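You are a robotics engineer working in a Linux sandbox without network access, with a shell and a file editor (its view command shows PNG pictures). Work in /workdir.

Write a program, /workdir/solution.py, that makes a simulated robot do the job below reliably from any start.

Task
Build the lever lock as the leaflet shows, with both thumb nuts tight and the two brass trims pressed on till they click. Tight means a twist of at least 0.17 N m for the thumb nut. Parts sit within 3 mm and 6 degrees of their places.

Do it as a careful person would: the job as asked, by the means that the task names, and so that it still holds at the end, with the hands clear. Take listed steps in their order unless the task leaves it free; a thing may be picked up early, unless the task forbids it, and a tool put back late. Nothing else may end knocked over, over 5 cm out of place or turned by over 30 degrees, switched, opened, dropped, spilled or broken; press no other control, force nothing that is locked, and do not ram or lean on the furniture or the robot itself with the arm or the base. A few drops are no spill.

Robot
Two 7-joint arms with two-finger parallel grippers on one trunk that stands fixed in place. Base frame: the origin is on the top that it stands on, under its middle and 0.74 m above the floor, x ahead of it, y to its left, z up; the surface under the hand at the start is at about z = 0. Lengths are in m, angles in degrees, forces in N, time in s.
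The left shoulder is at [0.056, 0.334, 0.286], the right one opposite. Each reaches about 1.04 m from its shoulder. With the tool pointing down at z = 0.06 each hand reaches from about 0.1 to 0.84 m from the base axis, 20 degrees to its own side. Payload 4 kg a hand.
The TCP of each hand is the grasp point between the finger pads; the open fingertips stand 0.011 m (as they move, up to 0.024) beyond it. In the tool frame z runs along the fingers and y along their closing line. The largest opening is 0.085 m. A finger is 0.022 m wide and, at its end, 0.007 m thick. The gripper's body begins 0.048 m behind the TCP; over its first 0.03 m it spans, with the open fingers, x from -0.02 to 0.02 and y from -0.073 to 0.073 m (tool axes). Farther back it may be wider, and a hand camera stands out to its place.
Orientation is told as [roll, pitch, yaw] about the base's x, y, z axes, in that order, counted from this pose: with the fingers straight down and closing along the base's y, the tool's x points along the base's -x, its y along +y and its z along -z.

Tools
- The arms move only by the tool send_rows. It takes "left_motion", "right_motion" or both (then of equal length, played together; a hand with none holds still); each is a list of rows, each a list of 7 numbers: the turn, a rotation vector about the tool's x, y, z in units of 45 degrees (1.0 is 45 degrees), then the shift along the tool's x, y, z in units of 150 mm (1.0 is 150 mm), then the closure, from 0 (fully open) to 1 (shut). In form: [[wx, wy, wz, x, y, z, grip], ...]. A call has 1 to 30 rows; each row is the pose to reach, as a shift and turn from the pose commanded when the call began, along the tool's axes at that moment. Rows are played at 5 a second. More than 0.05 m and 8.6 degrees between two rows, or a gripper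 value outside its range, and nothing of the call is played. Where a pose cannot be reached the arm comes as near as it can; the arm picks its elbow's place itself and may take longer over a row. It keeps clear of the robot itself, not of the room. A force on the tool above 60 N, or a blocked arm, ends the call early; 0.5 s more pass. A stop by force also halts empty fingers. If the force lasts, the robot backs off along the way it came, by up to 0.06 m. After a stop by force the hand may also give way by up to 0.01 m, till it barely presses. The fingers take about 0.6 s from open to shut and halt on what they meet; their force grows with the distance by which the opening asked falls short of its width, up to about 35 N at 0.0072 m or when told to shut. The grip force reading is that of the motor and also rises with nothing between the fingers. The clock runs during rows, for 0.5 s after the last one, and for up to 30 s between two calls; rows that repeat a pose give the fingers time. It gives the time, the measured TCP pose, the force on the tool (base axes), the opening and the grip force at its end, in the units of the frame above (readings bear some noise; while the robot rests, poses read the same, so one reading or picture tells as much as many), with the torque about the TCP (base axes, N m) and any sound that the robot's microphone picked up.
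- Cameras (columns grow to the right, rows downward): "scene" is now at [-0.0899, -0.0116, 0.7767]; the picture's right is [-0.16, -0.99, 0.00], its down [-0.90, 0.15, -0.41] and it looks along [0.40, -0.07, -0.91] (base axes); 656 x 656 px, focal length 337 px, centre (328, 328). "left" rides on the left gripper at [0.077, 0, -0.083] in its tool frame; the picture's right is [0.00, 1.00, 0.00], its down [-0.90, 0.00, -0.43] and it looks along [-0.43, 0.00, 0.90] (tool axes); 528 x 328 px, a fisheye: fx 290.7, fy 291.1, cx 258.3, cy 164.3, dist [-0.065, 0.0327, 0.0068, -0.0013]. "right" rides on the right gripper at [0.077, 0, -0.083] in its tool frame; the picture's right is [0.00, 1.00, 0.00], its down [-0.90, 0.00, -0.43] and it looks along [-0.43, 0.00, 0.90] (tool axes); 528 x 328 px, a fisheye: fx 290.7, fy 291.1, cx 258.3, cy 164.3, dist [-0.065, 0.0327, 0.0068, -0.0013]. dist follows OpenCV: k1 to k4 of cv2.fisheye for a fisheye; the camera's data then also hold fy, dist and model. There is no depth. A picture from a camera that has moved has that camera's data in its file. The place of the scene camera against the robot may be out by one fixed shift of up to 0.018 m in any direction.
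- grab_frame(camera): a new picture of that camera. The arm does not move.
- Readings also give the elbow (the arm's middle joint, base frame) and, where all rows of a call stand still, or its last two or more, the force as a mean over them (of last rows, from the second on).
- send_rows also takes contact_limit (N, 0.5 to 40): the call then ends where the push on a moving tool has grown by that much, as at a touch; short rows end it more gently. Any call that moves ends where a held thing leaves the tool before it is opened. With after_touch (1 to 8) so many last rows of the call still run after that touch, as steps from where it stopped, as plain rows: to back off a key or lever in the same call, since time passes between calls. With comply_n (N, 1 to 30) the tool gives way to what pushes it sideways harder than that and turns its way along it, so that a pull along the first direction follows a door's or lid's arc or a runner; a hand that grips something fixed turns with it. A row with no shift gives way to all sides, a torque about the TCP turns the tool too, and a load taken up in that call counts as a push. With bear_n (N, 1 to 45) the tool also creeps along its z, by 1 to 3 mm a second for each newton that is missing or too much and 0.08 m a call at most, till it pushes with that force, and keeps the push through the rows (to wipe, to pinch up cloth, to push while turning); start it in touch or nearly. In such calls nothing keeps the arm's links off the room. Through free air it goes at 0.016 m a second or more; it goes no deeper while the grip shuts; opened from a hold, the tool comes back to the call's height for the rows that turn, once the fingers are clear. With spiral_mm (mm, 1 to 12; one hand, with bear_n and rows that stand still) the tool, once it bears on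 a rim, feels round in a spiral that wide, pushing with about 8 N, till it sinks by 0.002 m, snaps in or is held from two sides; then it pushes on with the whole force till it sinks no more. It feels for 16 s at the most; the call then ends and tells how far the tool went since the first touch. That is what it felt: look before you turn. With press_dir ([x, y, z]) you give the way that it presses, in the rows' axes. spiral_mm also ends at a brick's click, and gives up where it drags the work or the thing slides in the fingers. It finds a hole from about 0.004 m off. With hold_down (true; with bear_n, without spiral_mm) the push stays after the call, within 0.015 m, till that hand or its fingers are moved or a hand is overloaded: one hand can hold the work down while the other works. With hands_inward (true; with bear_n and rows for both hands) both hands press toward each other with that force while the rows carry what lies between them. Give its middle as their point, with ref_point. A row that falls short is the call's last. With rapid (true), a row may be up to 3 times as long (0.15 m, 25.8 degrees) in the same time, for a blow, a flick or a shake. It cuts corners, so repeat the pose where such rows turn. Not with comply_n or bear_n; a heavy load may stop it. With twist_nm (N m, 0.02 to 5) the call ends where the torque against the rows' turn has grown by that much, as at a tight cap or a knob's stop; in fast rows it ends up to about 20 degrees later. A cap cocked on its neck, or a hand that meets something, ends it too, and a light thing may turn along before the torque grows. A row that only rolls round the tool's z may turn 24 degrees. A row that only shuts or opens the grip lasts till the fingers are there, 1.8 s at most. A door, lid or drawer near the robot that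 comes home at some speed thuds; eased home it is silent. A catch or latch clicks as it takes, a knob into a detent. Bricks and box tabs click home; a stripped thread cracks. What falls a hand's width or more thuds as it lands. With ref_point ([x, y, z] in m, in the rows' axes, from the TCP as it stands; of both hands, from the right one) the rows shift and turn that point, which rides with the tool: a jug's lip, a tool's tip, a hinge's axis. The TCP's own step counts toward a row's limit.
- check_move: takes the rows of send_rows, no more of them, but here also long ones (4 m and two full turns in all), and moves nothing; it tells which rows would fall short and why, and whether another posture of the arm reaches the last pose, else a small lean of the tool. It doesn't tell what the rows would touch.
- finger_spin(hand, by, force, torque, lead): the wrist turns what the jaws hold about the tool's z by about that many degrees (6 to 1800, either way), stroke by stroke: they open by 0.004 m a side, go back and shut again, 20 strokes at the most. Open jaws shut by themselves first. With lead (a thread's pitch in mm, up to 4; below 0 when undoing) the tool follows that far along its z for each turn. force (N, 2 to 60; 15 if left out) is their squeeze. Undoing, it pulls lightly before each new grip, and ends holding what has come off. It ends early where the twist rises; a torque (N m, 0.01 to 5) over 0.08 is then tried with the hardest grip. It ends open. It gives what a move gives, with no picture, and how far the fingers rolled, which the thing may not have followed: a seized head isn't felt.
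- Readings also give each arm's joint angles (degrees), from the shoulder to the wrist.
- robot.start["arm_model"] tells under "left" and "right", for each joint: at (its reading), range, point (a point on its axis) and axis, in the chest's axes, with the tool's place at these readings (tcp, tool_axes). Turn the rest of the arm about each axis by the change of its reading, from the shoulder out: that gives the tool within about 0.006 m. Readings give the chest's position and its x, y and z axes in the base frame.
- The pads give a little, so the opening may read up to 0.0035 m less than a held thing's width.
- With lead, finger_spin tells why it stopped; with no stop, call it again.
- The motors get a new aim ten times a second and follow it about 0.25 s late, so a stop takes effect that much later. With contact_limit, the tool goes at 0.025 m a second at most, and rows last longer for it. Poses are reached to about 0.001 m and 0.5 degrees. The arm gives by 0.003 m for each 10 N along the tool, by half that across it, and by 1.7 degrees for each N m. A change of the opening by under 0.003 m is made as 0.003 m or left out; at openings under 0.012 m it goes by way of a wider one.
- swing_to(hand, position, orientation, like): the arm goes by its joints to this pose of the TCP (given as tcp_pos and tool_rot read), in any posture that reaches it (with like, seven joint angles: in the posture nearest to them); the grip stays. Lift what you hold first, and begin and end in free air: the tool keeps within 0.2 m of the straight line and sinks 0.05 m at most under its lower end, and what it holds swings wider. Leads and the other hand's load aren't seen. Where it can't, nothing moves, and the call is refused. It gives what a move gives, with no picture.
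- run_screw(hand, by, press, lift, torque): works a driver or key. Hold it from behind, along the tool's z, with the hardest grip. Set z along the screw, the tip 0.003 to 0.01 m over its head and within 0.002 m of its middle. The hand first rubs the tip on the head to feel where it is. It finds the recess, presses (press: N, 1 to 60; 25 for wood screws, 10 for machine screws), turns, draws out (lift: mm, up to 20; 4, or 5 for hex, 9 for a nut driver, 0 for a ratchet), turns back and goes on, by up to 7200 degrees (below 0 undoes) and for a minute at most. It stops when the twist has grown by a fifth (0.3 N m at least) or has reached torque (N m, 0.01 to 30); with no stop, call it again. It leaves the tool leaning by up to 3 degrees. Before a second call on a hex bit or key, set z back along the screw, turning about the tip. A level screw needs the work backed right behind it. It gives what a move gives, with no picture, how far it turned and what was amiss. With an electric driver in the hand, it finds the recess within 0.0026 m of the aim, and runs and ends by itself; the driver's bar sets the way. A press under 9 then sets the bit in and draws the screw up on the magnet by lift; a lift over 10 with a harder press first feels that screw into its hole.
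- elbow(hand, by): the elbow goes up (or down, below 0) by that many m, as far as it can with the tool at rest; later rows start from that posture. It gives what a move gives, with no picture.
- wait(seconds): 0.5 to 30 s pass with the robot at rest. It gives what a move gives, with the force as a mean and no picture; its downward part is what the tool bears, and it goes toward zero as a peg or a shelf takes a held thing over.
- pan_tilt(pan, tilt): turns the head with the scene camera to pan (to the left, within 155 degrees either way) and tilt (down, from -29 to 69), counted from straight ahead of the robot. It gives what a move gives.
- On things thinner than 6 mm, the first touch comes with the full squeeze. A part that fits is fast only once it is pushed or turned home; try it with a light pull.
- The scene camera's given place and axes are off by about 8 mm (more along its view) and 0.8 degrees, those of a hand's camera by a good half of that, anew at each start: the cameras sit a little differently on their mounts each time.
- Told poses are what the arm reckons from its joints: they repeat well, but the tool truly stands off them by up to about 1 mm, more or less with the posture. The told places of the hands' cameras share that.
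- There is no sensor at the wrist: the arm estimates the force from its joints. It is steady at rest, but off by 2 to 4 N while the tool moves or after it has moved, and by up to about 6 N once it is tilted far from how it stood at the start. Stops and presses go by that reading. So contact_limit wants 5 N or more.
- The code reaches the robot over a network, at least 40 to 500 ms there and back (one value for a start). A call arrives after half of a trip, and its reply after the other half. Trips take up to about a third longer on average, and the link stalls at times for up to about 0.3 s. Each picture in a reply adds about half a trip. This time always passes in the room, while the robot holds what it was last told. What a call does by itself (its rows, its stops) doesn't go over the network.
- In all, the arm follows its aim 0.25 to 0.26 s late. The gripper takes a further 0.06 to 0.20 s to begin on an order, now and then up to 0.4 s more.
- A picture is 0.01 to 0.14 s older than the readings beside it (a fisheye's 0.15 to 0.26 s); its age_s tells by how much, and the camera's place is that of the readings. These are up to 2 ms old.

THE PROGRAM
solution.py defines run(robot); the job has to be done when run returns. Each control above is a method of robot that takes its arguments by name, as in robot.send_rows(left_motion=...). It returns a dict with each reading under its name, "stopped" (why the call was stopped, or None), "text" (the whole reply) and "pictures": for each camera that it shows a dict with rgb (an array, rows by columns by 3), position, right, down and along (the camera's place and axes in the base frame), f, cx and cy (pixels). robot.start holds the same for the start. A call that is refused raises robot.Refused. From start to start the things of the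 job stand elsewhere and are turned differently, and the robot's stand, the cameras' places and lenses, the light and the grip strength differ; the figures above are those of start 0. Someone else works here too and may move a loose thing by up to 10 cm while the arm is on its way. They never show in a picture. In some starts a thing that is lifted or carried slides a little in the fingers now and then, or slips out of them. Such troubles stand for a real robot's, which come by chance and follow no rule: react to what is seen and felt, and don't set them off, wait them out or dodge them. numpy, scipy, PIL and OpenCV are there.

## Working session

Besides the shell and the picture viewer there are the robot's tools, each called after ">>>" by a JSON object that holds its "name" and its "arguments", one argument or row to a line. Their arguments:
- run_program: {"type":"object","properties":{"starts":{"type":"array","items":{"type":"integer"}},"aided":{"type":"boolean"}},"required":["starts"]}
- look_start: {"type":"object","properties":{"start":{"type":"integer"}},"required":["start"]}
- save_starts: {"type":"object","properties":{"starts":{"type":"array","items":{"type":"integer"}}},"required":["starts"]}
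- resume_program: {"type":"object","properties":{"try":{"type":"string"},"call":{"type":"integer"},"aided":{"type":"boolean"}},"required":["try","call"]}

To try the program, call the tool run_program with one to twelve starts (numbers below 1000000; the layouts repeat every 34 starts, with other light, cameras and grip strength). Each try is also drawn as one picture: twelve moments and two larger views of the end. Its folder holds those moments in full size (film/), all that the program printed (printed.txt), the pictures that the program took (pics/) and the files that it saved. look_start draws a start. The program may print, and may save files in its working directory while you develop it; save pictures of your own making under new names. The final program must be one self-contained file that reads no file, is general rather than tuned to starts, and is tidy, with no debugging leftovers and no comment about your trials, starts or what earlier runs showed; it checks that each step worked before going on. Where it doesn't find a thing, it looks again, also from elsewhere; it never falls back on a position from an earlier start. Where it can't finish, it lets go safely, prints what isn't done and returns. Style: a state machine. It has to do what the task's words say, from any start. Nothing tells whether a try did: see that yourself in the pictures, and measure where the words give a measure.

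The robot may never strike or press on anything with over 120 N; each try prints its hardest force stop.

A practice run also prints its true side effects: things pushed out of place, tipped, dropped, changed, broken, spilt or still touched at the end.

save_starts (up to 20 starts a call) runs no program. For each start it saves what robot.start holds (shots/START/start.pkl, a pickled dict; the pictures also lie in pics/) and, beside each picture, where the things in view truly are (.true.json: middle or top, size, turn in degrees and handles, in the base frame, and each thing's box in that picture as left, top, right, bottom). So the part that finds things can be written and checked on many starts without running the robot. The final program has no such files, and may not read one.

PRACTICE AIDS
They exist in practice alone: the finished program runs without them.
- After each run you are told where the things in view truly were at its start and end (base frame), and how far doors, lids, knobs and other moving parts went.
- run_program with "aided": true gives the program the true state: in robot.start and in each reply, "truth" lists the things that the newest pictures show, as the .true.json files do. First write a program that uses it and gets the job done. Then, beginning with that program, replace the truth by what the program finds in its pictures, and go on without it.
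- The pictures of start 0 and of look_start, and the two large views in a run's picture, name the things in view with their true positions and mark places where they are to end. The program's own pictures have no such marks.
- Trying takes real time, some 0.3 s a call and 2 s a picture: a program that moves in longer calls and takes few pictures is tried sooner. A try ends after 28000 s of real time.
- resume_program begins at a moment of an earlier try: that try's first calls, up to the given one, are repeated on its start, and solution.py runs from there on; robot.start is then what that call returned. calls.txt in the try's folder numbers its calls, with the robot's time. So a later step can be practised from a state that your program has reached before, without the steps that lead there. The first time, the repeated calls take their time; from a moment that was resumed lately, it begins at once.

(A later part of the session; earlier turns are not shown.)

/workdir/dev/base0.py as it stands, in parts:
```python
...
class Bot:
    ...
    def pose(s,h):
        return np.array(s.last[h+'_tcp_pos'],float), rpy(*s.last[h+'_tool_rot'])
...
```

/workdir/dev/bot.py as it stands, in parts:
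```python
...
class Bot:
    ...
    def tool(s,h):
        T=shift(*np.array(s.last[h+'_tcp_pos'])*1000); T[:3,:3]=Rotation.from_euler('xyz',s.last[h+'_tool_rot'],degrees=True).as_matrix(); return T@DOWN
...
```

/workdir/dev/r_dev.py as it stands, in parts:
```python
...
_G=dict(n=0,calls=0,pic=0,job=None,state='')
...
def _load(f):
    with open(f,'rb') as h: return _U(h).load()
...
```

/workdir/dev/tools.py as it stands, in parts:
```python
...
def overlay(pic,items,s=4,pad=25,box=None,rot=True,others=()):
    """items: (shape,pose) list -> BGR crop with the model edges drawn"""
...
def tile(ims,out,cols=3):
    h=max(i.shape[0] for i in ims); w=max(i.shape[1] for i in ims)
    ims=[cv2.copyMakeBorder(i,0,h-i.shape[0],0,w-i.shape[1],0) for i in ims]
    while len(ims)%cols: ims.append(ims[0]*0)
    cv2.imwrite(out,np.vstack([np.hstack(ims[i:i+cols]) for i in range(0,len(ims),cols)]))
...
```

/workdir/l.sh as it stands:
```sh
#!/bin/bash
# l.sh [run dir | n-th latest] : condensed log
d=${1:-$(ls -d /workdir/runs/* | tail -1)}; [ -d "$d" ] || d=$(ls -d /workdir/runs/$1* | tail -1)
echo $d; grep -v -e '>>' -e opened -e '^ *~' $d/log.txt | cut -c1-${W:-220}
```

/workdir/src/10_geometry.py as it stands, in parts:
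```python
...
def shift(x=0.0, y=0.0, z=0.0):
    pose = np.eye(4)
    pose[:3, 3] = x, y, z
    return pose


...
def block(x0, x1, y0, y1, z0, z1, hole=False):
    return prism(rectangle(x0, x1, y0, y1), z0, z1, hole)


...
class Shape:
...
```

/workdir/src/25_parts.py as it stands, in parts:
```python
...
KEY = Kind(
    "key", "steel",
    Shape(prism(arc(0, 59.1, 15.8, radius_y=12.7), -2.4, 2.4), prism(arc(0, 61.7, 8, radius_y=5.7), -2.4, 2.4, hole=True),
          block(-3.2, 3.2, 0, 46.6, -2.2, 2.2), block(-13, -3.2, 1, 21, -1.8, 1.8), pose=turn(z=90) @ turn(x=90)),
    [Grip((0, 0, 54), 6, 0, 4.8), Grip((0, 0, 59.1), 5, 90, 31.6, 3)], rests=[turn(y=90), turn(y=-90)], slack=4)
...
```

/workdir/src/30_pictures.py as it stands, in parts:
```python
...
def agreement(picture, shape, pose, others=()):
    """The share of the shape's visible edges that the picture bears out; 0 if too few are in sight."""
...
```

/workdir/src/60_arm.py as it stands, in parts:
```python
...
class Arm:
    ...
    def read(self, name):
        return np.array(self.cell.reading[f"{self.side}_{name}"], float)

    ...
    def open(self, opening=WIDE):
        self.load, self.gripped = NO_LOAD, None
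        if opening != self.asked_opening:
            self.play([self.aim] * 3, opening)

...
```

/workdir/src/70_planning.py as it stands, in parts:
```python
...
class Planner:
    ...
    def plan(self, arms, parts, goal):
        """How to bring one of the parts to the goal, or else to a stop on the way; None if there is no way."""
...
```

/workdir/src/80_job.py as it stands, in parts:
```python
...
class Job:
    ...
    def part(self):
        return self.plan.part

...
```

```bash
cd /workdir && W=190 ./l.sh runs/022_start2 | grep -v ' held \[' | awk '/stroke/{n++; if(n>0){print substr($0,1,70)}; next} /inspect|align|plan|TROUBLE|!!|scan|tight|insert|cpu/{print}' | tail -150
```

```text
27 128s insert [0.11 -0.19 -0.99] [-1.50 0.00 2.70]
33 135s inspect 0.65 0.62 0.62 [-0.63 -0.10 -0.34] [0.01 0.34 -0.02]
33 135s plan latch bolt left 6.76 True 15.00 15.00 1.33 3.53
48 167s align 0.68 [-0.26 0.35 0.08] held 0.57 [0.60 -0.08 -0.94] [0.14 0.06 -0.05]
51 176s insert [0.36 -0.01 0.64] [-2.30 -0.70 0.60]
57 183s inspect 0.69 0.77 0.87 [-0.09 -0.14 -0.32] [-0.08 -0.31 -0.15]
57 183s plan snib left 3.87 True 20.00 20.00 1.73 2.14
71 211s align 0.62 [-0.09 0.28 -0.08] held 0.76 [-0.27 0.18 0.01] [0.01 0.05 -0.90]
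74 221s insert [-0.14 -0.02 -0.33] [-0.20 -0.80 2.00]
80 228s inspect 0.65 0.57 0.41 [-0.56 0.31 -0.26] [0.07 0.38 -0.56]
80 228s plan follower left 0.59 False 0.00 0.00 0.04 0.55
80 228s cpu 28.53
98 294s insert [-0.42 0.33 0.20] [-0.90 0.00 2.10]
102 300s plan follower right 0.24 True 0.00 0.00 0.12 0.13
118 333s align 0.48 [0.22 0.39 0.33] held 0.49 [0.16 0.01 -0.03] [0.01 -0.07 -0.78]
120 338s insert [-0.45 -0.01 -0.80] [0.30 -0.30 1.70]
126 345s inspect 0.54 0.58 0.52 [-0.45 -0.13 -0.14] [0.13 0.20 -0.11]
126 345s plan dead bolt left 7.56 True 15.00 15.00 1.26 1.69
143 380s align 0.67 [0.17 0.44 0.12] held 0.65 [-0.19 0.09 0.07] [-0.48 0.69 -0.26]
146 390s insert [-0.15 -0.24 -0.14] [-1.00 -0.30 -2.10]
152 397s inspect 0.65 0.77 0.66 [0.10 -0.04 -0.42] [0.42 -0.49 0.37]
152 397s plan red lever right 5.20 True 15.00 15.00 1.80 1.60
167 426s align 0.58 [0.30 0.67 -0.12] held 0.74 [0.59 -0.00 0.27] [0.07 0.53 0.03]
169 433s insert [0.32 0.27 -1.41] [0.80 -1.00 2.10]
175 440s inspect 0.63 0.75 0.81 [0.26 0.31 -0.00] [-0.07 -0.16 0.25]
175 440s plan blue lever right 3.89 True 10.00 10.00 0.92 1.77
189 462s align 0.54 [0.42 0.56 -0.28] held 0.72 [-0.02 -0.02 -0.14] [-0.01 -0.08 -0.38]
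191 468s insert [-0.44 0.01 -1.25] [-0.40 -0.30 2.40]
197 475s inspect 0.62 0.71 0.78 [-0.30 -0.04 -0.08] [0.03 -0.18 -0.27]
197 475s plan yellow lever left 10.30 True 28.00 28.00 2.41 5.79
212 506s align 0.56 [0.04 0.32 0.34] held 0.88 [-0.25 -0.05 -0.12] [0.12 -0.36 -0.41]
214 511s insert [-0.01 0.19 -1.46] [-3.40 -0.50 4.40]
220 518s inspect 0.61 0.84 0.86 [-0.11 -0.03 -0.49] [0.05 -0.05 -0.25]
220 518s plan green lever right 9.30 True 28.00 28.00 2.75 4.55
235 546s align 0.55 [0.98 0.46 0.19] held 0.62 [0.21 0.00 -0.36] [-0.00 -0.47 0.07]
237 551s insert [-0.56 0.24 -0.67] [0.20 -2.60 2.70]
243 558s inspect 0.55 0.76 0.85 [-0.23 -0.14 -0.11] [-0.00 -0.10 -0.40]
243 558s plan purple lever right 4.32 True 10.00 10.00 1.31 1.81
257 580s align 0.47 [-0.10 0.41 0.83] held 0.64 [-0.46 -0.08 0.11] [0.06 0.37 -0.08]
259 584s insert [0.32 0.23 -1.83] [-0.80 0.70 0.00]
265 591s inspect 0.59 0.67 0.80 [-0.05 0.10 -0.54] [0.01 0.26 -0.06]
265 591s plan sleeve right 3.75 True 10.00 10.00 0.83 1.11
279 619s align 0.59 [0.43 0.81 -0.08] held 0.47 [0.01 -0.17 -0.27] [0.13 0.30 0.34]
281 627s insert [0.47 -0.04 -2.02] [-0.60 -1.00 1.20]
287 634s inspect 0.61 0.65 0.43 [0.62 -0.07 0.13] [0.27 -0.03 -0.02]
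287 634s plan sleeve right 0.09 True 0.00 0.00 0.05 0.04
303 660s align 0.52 [-0.29 0.24 0.46] held 0.46 [0.07 -0.04 -0.26] [0.02 0.84 -0.03]
305 668s insert [-0.29 0.05 -1.95] [-0.50 1.10 2.10]
311 676s inspect 0.53 0.59 0.44 [-0.51 0.24 0.23] [0.10 -0.05 0.09]
311 676s plan key barrel left 5.70 True 20.00 20.00 1.77 3.13
314 684s plan key barrel left 5.60 True 20.00 20.00 1.68 3.13
330 715s align 0.56 [0.21 0.36 -0.05] held 0.96 [0.21 -0.04 0.69] [0.13 -1.32 -0.07]
332 721s insert [-0.04 0.29 -0.33] [-1.00 -1.60 5.10]
338 728s inspect 0.57 0.76 0.67 [0.44 1.05 -0.34] [0.11 -0.05 -0.75]
338 728s plan clear plate right 1.23 True 5.00 5.00 0.67 0.55
354 762s align 0.30 [0.29 0.15 -0.53] held 0.66 [0.36 -0.01 0.08] [0.01 -0.03 0.00]
357 770s insert [-0.24 0.33 0.68] [0.30 -0.20 0.70]
363 777s inspect 0.44 0.73 0.95 [0.41 0.19 -0.55] [0.01 0.02 0.05]
363 777s plan thumb nut left 4.27 True 20.00 20.00 1.67 2.00
380 820s align 0.49 [0.03 0.29 0.38] held 0.95 [-0.41 -0.03 -0.60] [0.06 -0.09 -0.32]
383 826s insert [-0.12 0.33 7.11] [-2.30 1.70 2.50]
385 836s ~stroke 6.84 0.05 -0.02 0.11 [-0.10 -0.30 0.50] 23.00
386 844s ~stroke 6.58 -0.07 -0.35 0.07 [0.20 -0.70 1.40] 23.00
387 851s ~stroke 6.31 0.04 -0.15 0.16 [0.20 -0.90 1.50] 23.00
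388 859s ~stroke 6.04 0.12 0.11 0.17 [0.50 -0.20 1.00] 23.00
389 866s ~stroke 5.78 -0.03 -0.19 0.04 [-1.40 -0.20 1.10] 22.40
390 873s ~stroke 5.51 0.03 0.15 -0.02 [-0.30 -0.20 0.70] 23.00
391 880s ~stroke 5.24 0.07 -0.09 0.19 [0.80 -1.40 1.20] 23.00
392 888s ~stroke 4.98 -0.05 -0.29 0.07 [0.90 -3.50 0.50] 23.00
393 895s ~stroke 4.71 0.00 -0.22 0.13 [0.00 -0.80 1.60] 22.70
394 902s ~stroke 4.44 -0.04 -0.19 0.02 [-0.50 -0.50 0.70] 22.70
395 910s ~stroke 4.18 -0.03 -0.18 0.04 [-1.40 -0.90 1.00] 23.00
396 917s ~stroke 3.91 -0.05 -0.12 -0.03 [-1.60 -1.30 1.20] 23.00
397 924s ~stroke 3.64 -0.01 -0.09 0.03 [-0.80 -0.20 1.50] 23.00
398 932s ~stroke 3.38 0.00 -0.32 0.19 [0.40 -2.90 0.10] 22.70
399 939s ~stroke 3.11 0.05 -0.12 0.18 [1.10 -1.40 -0.30] 22.70
400 947s ~stroke 2.84 -0.01 -0.12 0.05 [1.10 -1.30 1.10] 23.00
401 954s ~stroke 2.58 0.12 0.25 0.10 [-1.20 -1.60 2.30] 23.00
402 962s ~stroke 2.31 0.00 -0.22 0.13 [0.90 -3.70 0.60] 23.00
403 969s ~stroke 2.04 0.02 -0.05 0.08 [-0.70 -0.20 -0.30] 22.70
404 976s ~stroke 1.78 0.12 0.08 0.19 [-0.70 0.80 0.50] 22.70
405 983s ~stroke 1.51 0.03 0.02 0.06 [-1.50 0.00 1.30] 23.00
406 990s ~stroke 1.24 0.08 0.05 0.14 [-2.60 -0.80 0.60] 23.00
407 998s ~stroke 0.98 0.34 0.41 0.43 [-0.60 -0.20 2.30] 23.00
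408 1005s ~stroke 0.71 0.40 0.58 0.46 [-0.80 -0.50 0.30] 23.00
408 1005s tight 0.71
414 1012s inspect 0.43 0.84 0.90 [-0.27 0.25 0.61] [0.20 0.09 0.08]
414 1012s plan thumb nut left 2.11 True 10.00 10.00 0.84 1.27
425 1034s !! send_rows stopped in row 4 (left hand): the held thing left the tool; the commanded pose is now the measured one []
425 1034s TROUBLE carry it slipped out of the left hand
429 1040s scan 53 50 []
429 1040s plan thumb nut left 2.11 True 10.00 10.00 0.84 1.27
442 1064s align 0.50 [-0.21 -0.14 0.40] held 0.82 [0.36 -0.11 0.45] [-0.05 0.01 -0.09]
445 1070s insert [-0.03 0.33 8.56] [-1.60 -0.10 2.00]
448 1082s TROUBLE screw it did not run down tight
450 1084s plan thumb nut right 0.01 True 0.00 0.00 0.01 0.01
458 1096s scan 60 56 ['thumb nut']
460 1099s scan 4 4 ['thumb nut']
462 1104s scan 635 200 ['thumb nut']
465 1113s scan 435 200 ['thumb nut']
467 1116s scan 235 83 ['thumb nut']
469 1121s scan 152 65 ['thumb nut']
471 1128s scan 87 54 ['thumb nut']
473 1131s scan 33 11 ['thumb nut']
477 1143s scan 22 11 ['thumb nut']
479 1146s scan 11 7 ['thumb nut']
481 1152s scan 4 3 ['thumb nut']
481 1152s cpu 11.16
481 1152s plan thumb nut left 3.83 True 10.00 10.00 2.56 1.27
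488 1170s scan 44 43 ['thumb nut']
490 1174s scan 635 89 ['thumb nut']
492 1180s scan 546 87 ['thumb nut']
494 1186s scan 459 78 ['thumb nut']
496 1190s scan 381 72 ['thumb nut']
500 1201s scan 309 68 ['thumb nut']
502 1206s scan 241 50 ['thumb nut']
504 1212s scan 191 42 ['thumb nut']
506 1216s scan 149 30 ['thumb nut']
509 1222s scan 119 23 ['thumb nut']
511 1227s scan 96 25 ['thumb nut']
513 1232s scan 71 21 ['thumb nut']
515 1237s scan 50 22 ['thumb nut']
517 1241s scan 28 10 ['thumb nut']
519 1244s scan 18 7 ['thumb nut']
523 1254s scan 11 4 ['thumb nut']
526 1259s scan 7 3 ['thumb nut']
528 1263s scan 4 2 ['thumb nut']
528 1263s cpu 19.32
528 1263s cpu 19.14
530 1286s scan 53 50 ['thumb nut']
532 1289s scan 3 3 ['thumb nut']
532 1289s plan thumb nut left 3.38 True 10.00 10.00 2.11 1.27
538 1306s scan 57 50 ['thumb nut']
540 1309s scan 7 7 ['thumb nut']
542 1313s scan 635 131 ['thumb nut']
546 1323s scan 504 141 ['thumb nut']
548 1327s scan 363 71 ['thumb nut']
550 1331s scan 292 75 ['thumb nut']
552 1336s scan 217 83 ['thumb nut']
554 1341s scan 134 37 ['thumb nut']
557 1347s scan 97 32 ['thumb nut']
561 1355s scan 65 22 ['thumb nut']
563 1359s scan 43 17 ['thumb nut']
565 1364s scan 26 14 ['thumb nut']
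567 1369s scan 12 5 ['thumb nut']
570 1378s scan 7 5 ['thumb nut']
570 1378s cpu 15.02
570 1378s plan thumb nut left 5.95 True 15.00 15.00 1.58 1.67
570 1378s cpu 21.52
574 1417s TROUBLE seek too many tries to find it
```

```bash
cd /workdir && awk '/^#5(0[4-9]|1[0-5]) /{print; p=1; next} /^#/{p=0} p&&/left_tcp_pos|left_ft_force|left_mean|heard|stopped/{printf "%s | ", substr($0,1,60)} p&&/chest axes/{print ""}' runs/022_start4/text.txt; ls runs/022_start4 | tail -30 | tr '\n' ' '; grep -h ' held \[' runs/022_start4/log.txt | tail -3
```

```text
#504 send_rows {}
left_tcp_pos: [0.4367, -0.015, 0.0943] | left_ft_force: [-0.3, 0.8, -0.1] | 
#505 send_rows {'contact_limit': 6}
left_tcp_pos: [0.4372, -0.0156, 0.0848] | left_ft_force: [-2.1, 0.5, -0.5] | 
stopped in row 13 (left hand): the force on the tool changed | #506 send_rows {'contact_limit': 6}
left_tcp_pos: [0.4371, -0.0154, 0.0848] | left_ft_force: [-1.1, -0.5, 1.3] | 
stopped in row 5 (left hand): the force on the tool changed  | #507 send_rows {}
left_tcp_pos: [0.4372, -0.0151, 0.0847] | left_ft_force: [-2.3, -0.6, 5.7] | 
#508 send_rows {}
left_tcp_pos: [0.4372, -0.0152, 0.0847] | left_ft_force: [-3.7, 0.6, 11.3] | 
#509 send_rows {}
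left_tcp_pos: [0.4372, -0.0153, 0.0846] | left_ft_force: [-4.9, 1.8, 16.9] | 
#510 send_rows {}
left_tcp_pos: [0.4372, -0.0153, 0.0846] | left_ft_force: [-6.1, 2.9, 22.3] | 
#511 send_rows {}
left_tcp_pos: [0.4372, -0.0154, 0.0845] | left_ft_force: [-7.3, 4.0, 27.8] | 
#512 send_rows {}
left_tcp_pos: [0.4372, -0.0155, 0.0845] | left_ft_force: [-8.5, 5.2, 33.1] | 
#513 send_rows {}
left_tcp_pos: [0.4372, -0.0155, 0.0844] | left_ft_force: [-9.7, 6.3, 38.5] | 
#514 send_rows {}
left_tcp_pos: [0.4374, -0.0161, 0.083] | left_ft_force: [-0.3, 1.0, 0.7] | 
heard: snap | stopped in row 4 (left hand): the force on the tool passed i | #515 send_rows {}
left_tcp_pos: [0.4371, -0.0157, 0.0949] | left_ft_force: [0.4, 0.1, -0.7] | 
p038_align.pkl p039_inspect.pkl p040_approach.pkl p041_align.pkl p042_inspect.pkl p043_approach.pkl p044_approach.pkl p045_align.pkl p046_inspect.pkl p047_approach.pkl p048_align.pkl p049_inspect.pkl p050_approach.pkl p051_align.pkl p052_inspect.pkl p053_approach.pkl p054_align.pkl p055_inspect.pkl p056_approach.pkl p057_align.pkl p058_inspect.pkl p059_approach.pkl p060_align.pkl p061_inspect.pkl p062_approach.pkl p063_align.pkl printed.txt solution.py st text.txt 456 1160s held [0.78 0.69 0.63 0.70]
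492 1222s held [0.89 0.79 0.76 0.80]
529 1284s held [0.45 0.59 0.42 0.59]
```

```bash
cd /workdir && awk '/^#4(4[2-9]) /{print; p=1; next} /^#/{p=0} p&&/left_tcp_pos|left_ft_force|left_tool_rot|left_width|heard|stopped|left_wrist/{printf "%s | ", substr($0,6,40)} p&&/chest axes/{print ""}' runs/022_start2/text.txt; grep -n -A12 '^442 ' runs/022_start2/log.txt | cut -c1-150 | head -30; ls runs/022_start2 | grep -E 'p0(5[2-9]|6[0-3])|o0[5]' | tr '\n' ' '; cat dev/tools.py | head -75
```

```text
#442 grab_frame {'camera': 'left'}
#443 send_rows {}
tcp_pos: [0.2566, 0.2796, 0.0898] | tool_rot: [0.0, -10.2, 164.9] | ft_force: [-1.6, 0.1, 0.9] | wrist_torque: [-0.02, -0.26, -0.07] | width: 0.023 | 
#444 send_rows {'contact_limit': 6}
tcp_pos: [0.2567, 0.2796, 0.0866] | tool_rot: [0.0, -10.2, 164.9] | ft_force: [-1.5, -0.2, 2.0] | wrist_torque: [0.01, -0.21, -0.02] | width: 0.023 | 
ed in row 6 (left hand): the force on th | #445 send_rows {'contact_limit': 6}
tcp_pos: [0.2568, 0.2796, 0.0866] | tool_rot: [0.0, -10.2, 164.9] | ft_force: [-1.6, -0.1, 2.0] | wrist_torque: [-0.01, -0.22, -0.03] | width: 0.023 | 
ed in row 3 (left hand): the force on th | #446 send_rows {}
tcp_pos: [0.256, 0.2784, 0.0868] | tool_rot: [-0.1, -10.1, 117.0] | ft_force: [-0.9, 1.2, 5.4] | wrist_torque: [-0.26, -0.16, 0.14] | width: 0.023 | 
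#447 send_rows {}
tcp_pos: [0.2555, 0.2783, 0.0863] | tool_rot: [-0.1, -10.1, 116.8] | ft_force: [-0.9, 0.7, 1.1] | wrist_torque: [-0.1, -0.16, 0.09] | width: 0.0195 | 
#448 send_rows {}
tcp_pos: [0.2555, 0.2783, 0.0862] | tool_rot: [0.0, -10.1, 117.0] | ft_force: [-0.7, 0.7, 1.2] | wrist_torque: [-0.14, -0.18, 0.08] | width: 0.0333 | 
#449 send_rows {}
tcp_pos: [0.2553, 0.2782, 0.1063] | tool_rot: [-0.1, -10.1, 116.9] | ft_force: [-2.0, 0.9, 1.7] | wrist_torque: [-0.22, -0.32, -0.11] | width: 0.0333 | 
330:442 1064s held [0.82 0.65 0.61 0.66]
331:442 1064s align 0.50 [-0.21 -0.14 0.40] held 0.82 [0.36 -0.11 0.45] [-0.05 0.01 -0.09]
332:442 1064s >> insert 15
333-445 1070s insert [-0.03 0.33 8.56] [-1.60 -0.10 2.00]
334-445 1070s >> screw 15
335-448 1082s TROUBLE screw it did not run down tight
336-448 1082s >> recover 15
337-450 1084s >> choose 15
338-450 1084s plan thumb nut right 0.01 True 0.00 0.00 0.01 0.01
339-450 1084s >> approach 15
340-455 1093s close look 0.00 [-0.40 -0.67 -0.00] [-0.00 0.00 -7.63]
341-455 1093s >> seek 15
342-458 1096s scan 60 56 ['thumb nut']
343-460 1099s scan 4 4 ['thumb nut']
344-460 1099s >> seek 15
o050_inspect.jpg o052_align.jpg o053_inspect.jpg o057_align.jpg p052_align.pkl p053_inspect.pkl p054_approach.pkl p055_seek.pkl p056_approach.pkl p057_align.pkl p058_approach.pkl p059_seek.pkl p060_seek.pkl p061_seek.pkl p062_seek.pkl p063_seek.pkl import sys, os, glob, pickle, time
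sys.path.insert(0,'/workdir/dev')
for _f in sorted(glob.glob('/workdir/src/[1-8]*.py')):
    exec(compile(open(_f).read(),_f,'exec'))
np.set_printoptions(precision=2,suppress=True,linewidth=200)
def load(f,usecam=True):
    p=pickle.load(open(f,'rb'))
    T=np.eye(4); T[:3,:3]=p['R']; T[:3,3]=p['tcp']*1000
    pic=Picture(p,p['hand'],T,p['width']*1000); pic.name=os.path.basename(f)[:-4]
    return pic
def overlay(pic,items,s=4,pad=25,box=None,rot=True,others=()):
    """items: (shape,pose) list -> BGR crop with the model edges drawn"""
    uvs=[]
    for sh,T in items:
        idx,_=pic.visible(sh,T,[o for o in list(items)+list(others) if o[0] is not sh])
        uvs.append(pic.project(apply(T,sh.points[idx])))
    if box is None:
        a=np.concatenate(uvs); c=(a.min(0)+a.max(0))/2 if len(a) else np.array([260,160])
        if np.ndim(pad): h=np.array(pad)
        else: h=(a.max(0)-a.min(0))/2+pad
        box=[*np.round(c-h).astype(int),*(np.round(c-h).astype(int)+np.round(2*h).astype(int))]
    M=np.array([[s,0,-box[0]*s+(s-1)/2],[0,s,-box[1]*s+(s-1)/2]],float)
    im=cv2.warpAffine(np.ascontiguousarray(pic.rgb[:,:,::-1]),M,(int((box[2]-box[0])*s),int((box[3]-box[1])*s)),flags=cv2.INTER_CUBIC)
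    for k,uv in enumerate(uvs):
        for q in uv@M[:,:2].T+M[:,2]:
            cv2.circle(im,tuple(np.round(q*16).astype(int)),10,[(0,255,0),(255,0,255),(0,0,255),(255,255,0)][k%4],-1,cv2.LINE_AA,4)
    if rot: im=cv2.rotate(im,cv2.ROTATE_180)
    cv2.putText(im,getattr(pic,'name',''),(3,14),0,0.5,(0,255,255),1)
    return im
def tile(ims,out,cols=3):
    h=max(i.shape[0] for i in ims); w=max(i.shape[1] for i in ims)
    ims=[cv2.copyMakeBorder(i,0,h-i.shape[0],0,w-i.shape[1],0) for i in ims]
    while len(ims)%cols: ims.append(ims[0]*0)
    cv2.imwrite(out,np.vstack([np.hstack(ims[i:i+cols]) for i in range(0,len(ims),cols)]))
def rectify(pic,T,x0,x1,y0,y1,res=0.1,grid=5):
    u,v=np.meshgrid(np.arange(x0,x1,res),np.arange(y1,y0,-res))
    m=pic.project(apply(T,np.stack([u,v,0*u],-1))).astype(np.float32)
    im=cv2.remap(np.ascontiguousarray(pic.rgb[:,:,::-1]),m[...,0],m[...,1],cv2.INTER_CUBIC)
    if grid:
        for x in range(int(np.ceil(x0/grid)*grid),int(x1)+1,grid):
            for y in range(int(np.ceil(y0/grid)*grid),int(y1)+1,grid):
                cv2.circle(im,(round((x-x0)/res),round((y1-y)/res)),3 if x==0 and y==0 else 1,(0,0,255) if x%10==0 and y%10==0 else (0,255,0),-1)
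            if x%10==0: cv2.putText(im,str(x),(round((x-x0)/res)-8,im.shape[0]-3),0,0.4,(255,255,0),1)
        for y in range(int(np.ceil(y0/10)*10),int(y1)+1,10): cv2.putText(im,str(y),(1,round((y1-y)/res)+4),0,0.4,(255,255,0),1)
    cv2.putText(im,getattr(pic,'name',''),(30,14),0,0.5,(0,255,255),1)
    return im
def mount(x): return shift(77,0,-83)@nudge(x)@shift(-77,0,83)@MOUNT0
MOUNT0=np.eye(4); MOUNT0[:3,:3]=np.array([[0,1,0],[-.9026,0,-.4305],[-.4305,0,.9026]]).T; MOUNT0[:3,3]=[77,0,-83]
def survey(k):
    f=sorted(glob.glob(f'/workdir/runs/*_start{k}/survey.pkl'))[-1]; d=pickle.load(open(f,'rb')); pics=[]
    for q in d['pics']:
        p=Picture.__new__(Picture); p.__dict__.update(q); p.image=p.rgb.astype(np.float32)
        p.balls=NO_LOAD; p.tints={}; p.fingers=[(FINGER,pose) for pose in finger_poses(p.tool,p.opening)]; p.pose=p.tool@d['mounts'][p.camera]; pics.append(p)
    return pics,d['case']
def truth(k):
    import json
    return json.load(open(glob.glob(f'/workdir/shots/{k%34}/pics/*scene.true.json')[0]))['things']
SURVEYS=[0,2,4,33,35,37]+list(range(39,67))
NAMES={'latch bolt':LATCH,'latch spring':SPRING,'latch follower':FOLLOWER,'snib slide':SNIB,'dead bolt':DEAD_BOLT,'key barrel':BARREL,'spacer sleeve':SLEEVE,'clear lock plate':COVER,'spindle knob':KNOB,'lever key':KEY,'thumb nut':NUT,'knob rose':ROUND_TRIM,**{l.name+' plate':l for l in LEVERS}}
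def true_poses(k,things=None):
    out=[]
    for t in things or truth(k):
        if t['name'] not in NAMES: print('unknown',t); continue
        K=NAMES[t['name']]
        out.append((K,planar(*np.array(t['centre'])*1000,t['yaw'])@turn(y=0 if K is SPRING else t["tilt"])@shift(*-K.middle),t['tilt']))
    return out

def room_of(k,C):
    s=pickle.load(open(f'/workdir/shots/{k%34}/start.pkl','rb'))
    return Room(C,[Limb(s['arm_model'][h],np.array(s['chest position'])) for h in ('left','right')])

def note(*a): pass
def show(*a): pass
```

```bash
cd /workdir && cat > dev/pk.py <<'EOF'
"""tools + loaders for the harness' pickles"""
exec(open('/workdir/dev/tools.py').read())
_n,_s=note,show
exec(open('/workdir/dev/r_dev.py').read())
note,show=_n,_s
_G['robot']=object()
def rundir(r): return sorted(glob.glob(f'/workdir/runs/{r}*'))[-1]
def pic(r,n):
    f=glob.glob(f'{rundir(r)}/p{n:03d}_*.pkl')[0]; p=_load(f); p.name=os.path.basename(f)[:-4]; return p
def states(r):
    """call number -> (job, state name, calls, pics)"""
    out=[]
    for f in glob.glob(f'{rundir(r)}/st/*.pkl'): out.append((float(f[:-4].split('_')[-1]),f))
    return [f for _,f in sorted(out)]
def state_at(r,t):
    return _load(min(states(r),key=lambda f:abs(float(f[:-4].split('_')[-1])-t)))
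def raw(p,s=2,box=None):
    return overlay(p,[],s=s,box=box or [0,0,528,328])
EOF
cat > /tmp/a.py <<'EOF'
exec(open('/workdir/dev/pk.py').read())
tile([raw(pic('022_start2',57),3,[130,30,400,260]),raw(pic('022_start2',58),3,[130,30,400,260]),raw(pic('022_start2',59),3,[130,30,400,260]),raw(pic('022_start4',63),3,[130,30,400,260])],'/workdir/v/m.png',2)
EOF
OMP_NUM_THREADS=1 python /tmp/a.py
```

```text
(no output)
```

View /workdir/v/m.png

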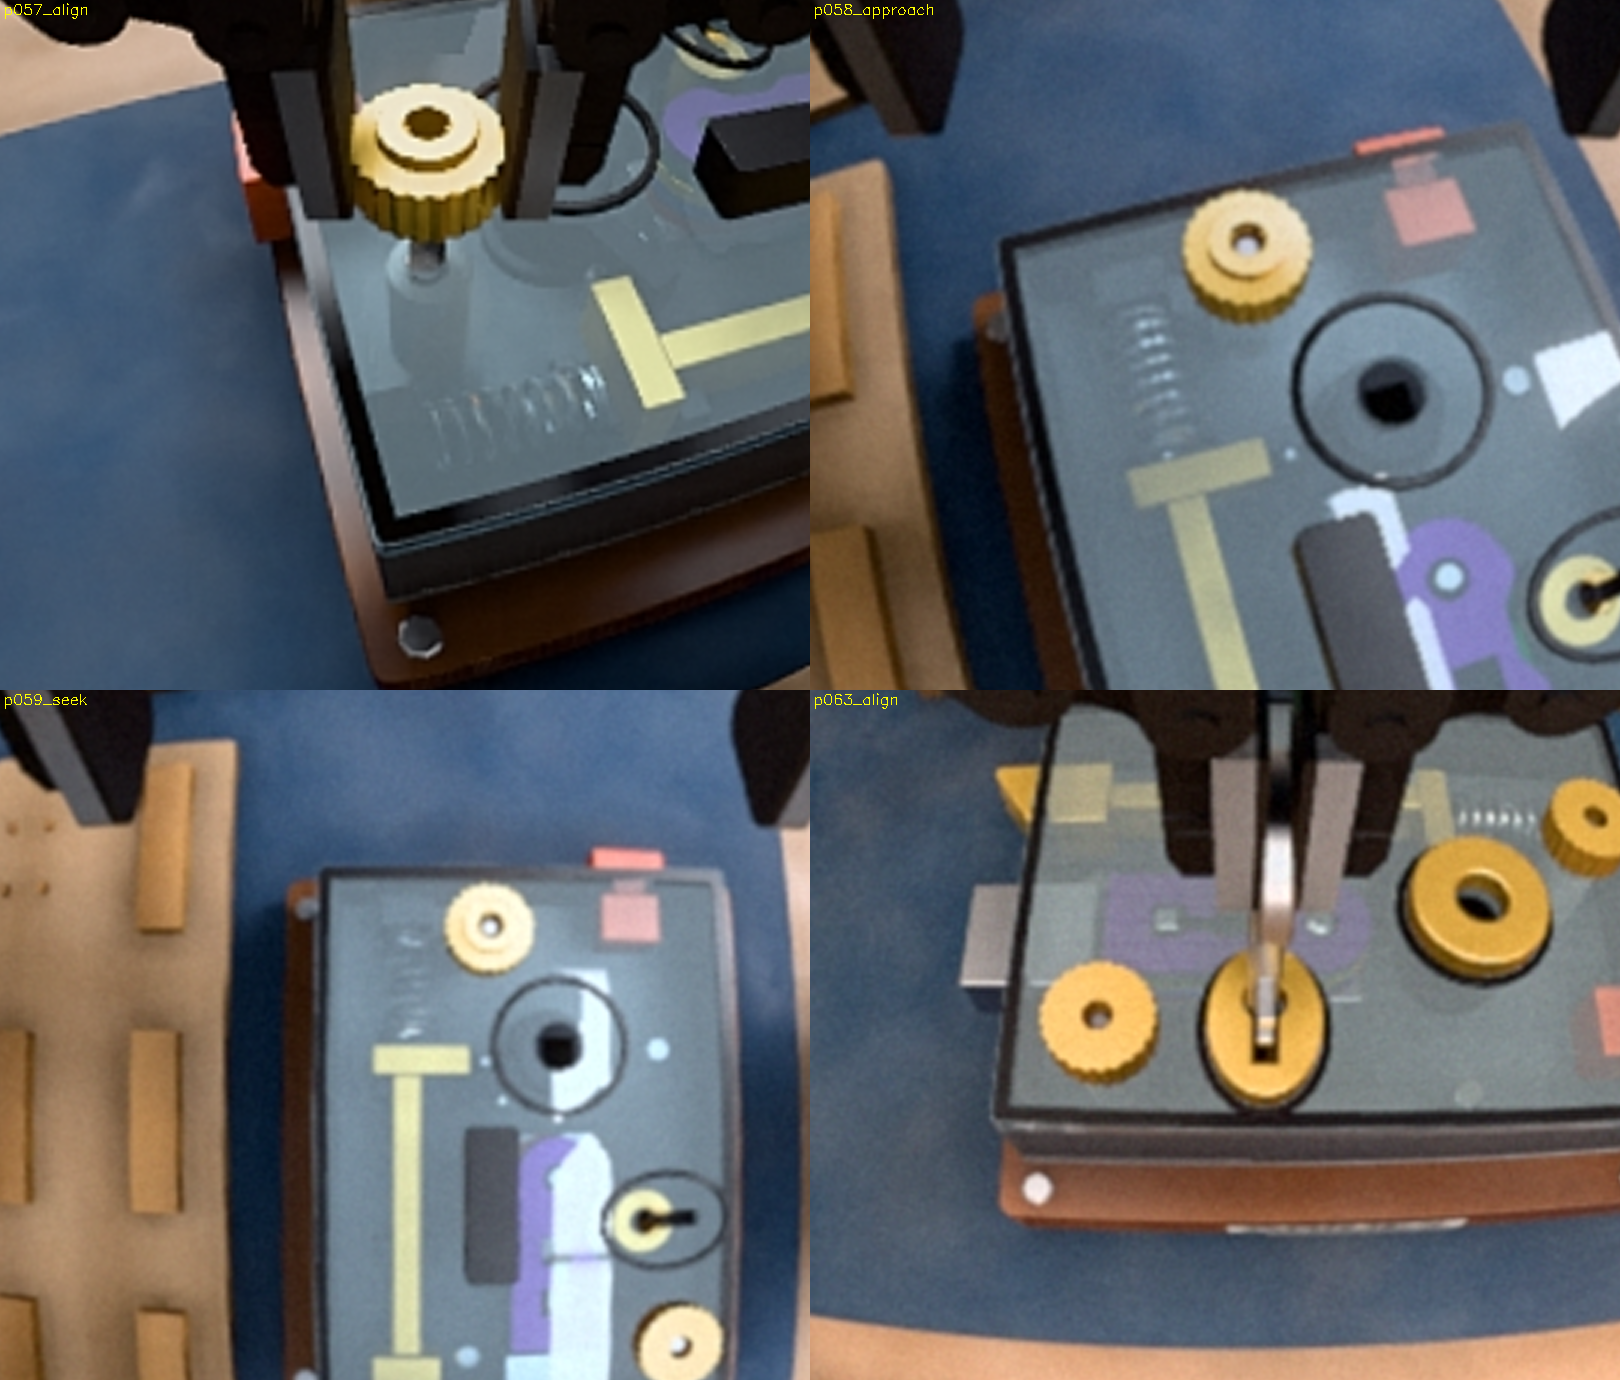

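```bash
cd /workdir && cat > /tmp/a.py <<'EOF'
exec(open('/workdir/dev/pk.py').read())
job,name,c,n=state_at('022_start4',1284); print(name,c,n)
p=pic('022_start4',63); T=p.tool@job.plan.held
q=pic('022_start4',62); 
box=[215,60,325,200]
print(agreement(p,KEY.shape,T), job.plan.held, q.pose[:3,3]-job.part.middle)
tile([raw(p,6,box),overlay(p,[(KEY.shape,T)],6,box=box),overlay(q,[(KEY.shape,job.part.pose)],6,pad=(55,70)),overlay(q,[(Shape(block(0,.1,0,.1,0,.1)),job.part.pose@shift(z=40))],6,pad=(55,70))],'/workdir/v/m.png',4)
EOF
OMP_NUM_THREADS=1 python /tmp/a.py
```

```text
align 528 62
0.2819909579099045 [[-0.   -1.   -0.   -0.03]
 [-1.    0.    0.   -0.  ]
 [ 0.    0.   -1.   71.6 ]
 [ 0.    0.    0.    1.  ]] [ -8.21 -72.87 170.  ]
```

View /workdir/v/m.png

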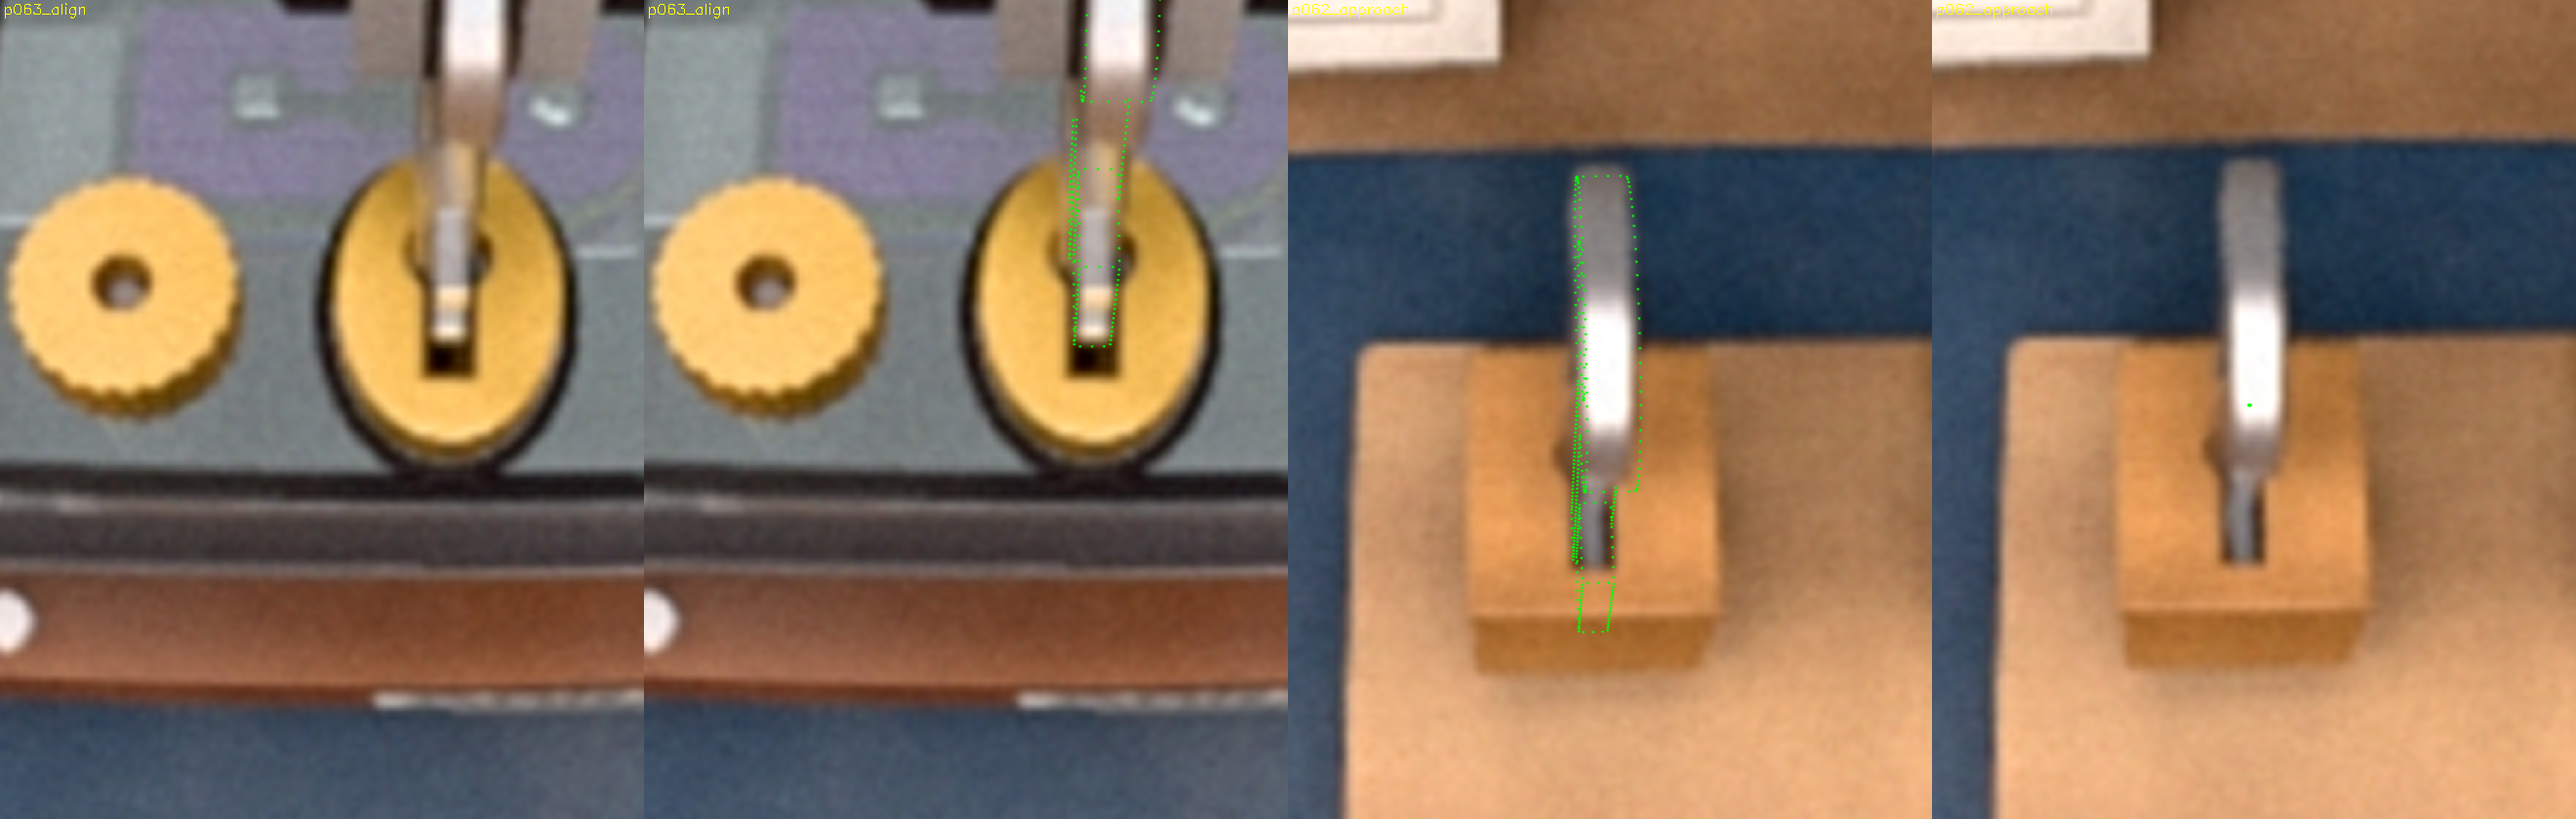

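```bash
cd /workdir && cat > /tmp/a.py <<'EOF'
exec(open('/workdir/dev/pk.py').read())
ims=[]
for n,t in ((54,1020),(56,1045)):
    p=pic('022_start2',n); ims.append(raw(p,3,[130,30,400,260]))
tile(ims,'/workdir/v/m.png',2)
EOF
OMP_NUM_THREADS=1 python /tmp/a.py; awk '/^#4(2[0-6]) /{print; p=1; next} /^#/{p=0} p&&/left_tcp_pos|left_width|heard|stopped/{printf "%s | ", substr($0,6,40)} p&&/chest axes/{print ""}' runs/022_start2/text.txt; grep -E '^4[0-3][0-9] ' runs/022_start2/log.txt | grep -E 'close|down' 
```

```text
#420 send_rows {}
tcp_pos: [0.4282, 0.5866, 0.0558] | width: 0.0336 | 
#421 send_rows {}
tcp_pos: [0.4276, 0.586, 0.0455] | width: 0.0336 | 
#422 send_rows {'contact_limit': 6}
tcp_pos: [0.4281, 0.5868, 0.0261] | width: 0.0336 | 
#423 send_rows {}
tcp_pos: [0.428, 0.5867, 0.0262] | width: 0.0224 | 
#424 send_rows {}
tcp_pos: [0.4282, 0.5864, 0.0467] | width: 0.0224 | 
#425 send_rows {}
tcp_pos: [0.4279, 0.5863, 0.1316] | width: 0.0 | 
ed in row 4 (left hand): the held thing  | #426 send_rows {}
tcp_pos: [0.4286, 0.5867, 0.1515] | width: 0.0 | 
419 1022s close look 0.91 [-0.80 0.26 0.00] [-0.00 0.00 7.93]
422 1029s down [-0.06 0.61 -0.07] 33.40 33.60
423 1030s closed 22.40 23.40 [-1.90 0.30 0.30]
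432 1046s close look 0.78 [1.88 1.66 -0.00] [0.00 0.00 -7.78]
435 1053s down [0.14 0.24 0.40] 33.40 33.90
436 1054s closed 23.00 23.40 [-1.50 -0.80 1.50]
```

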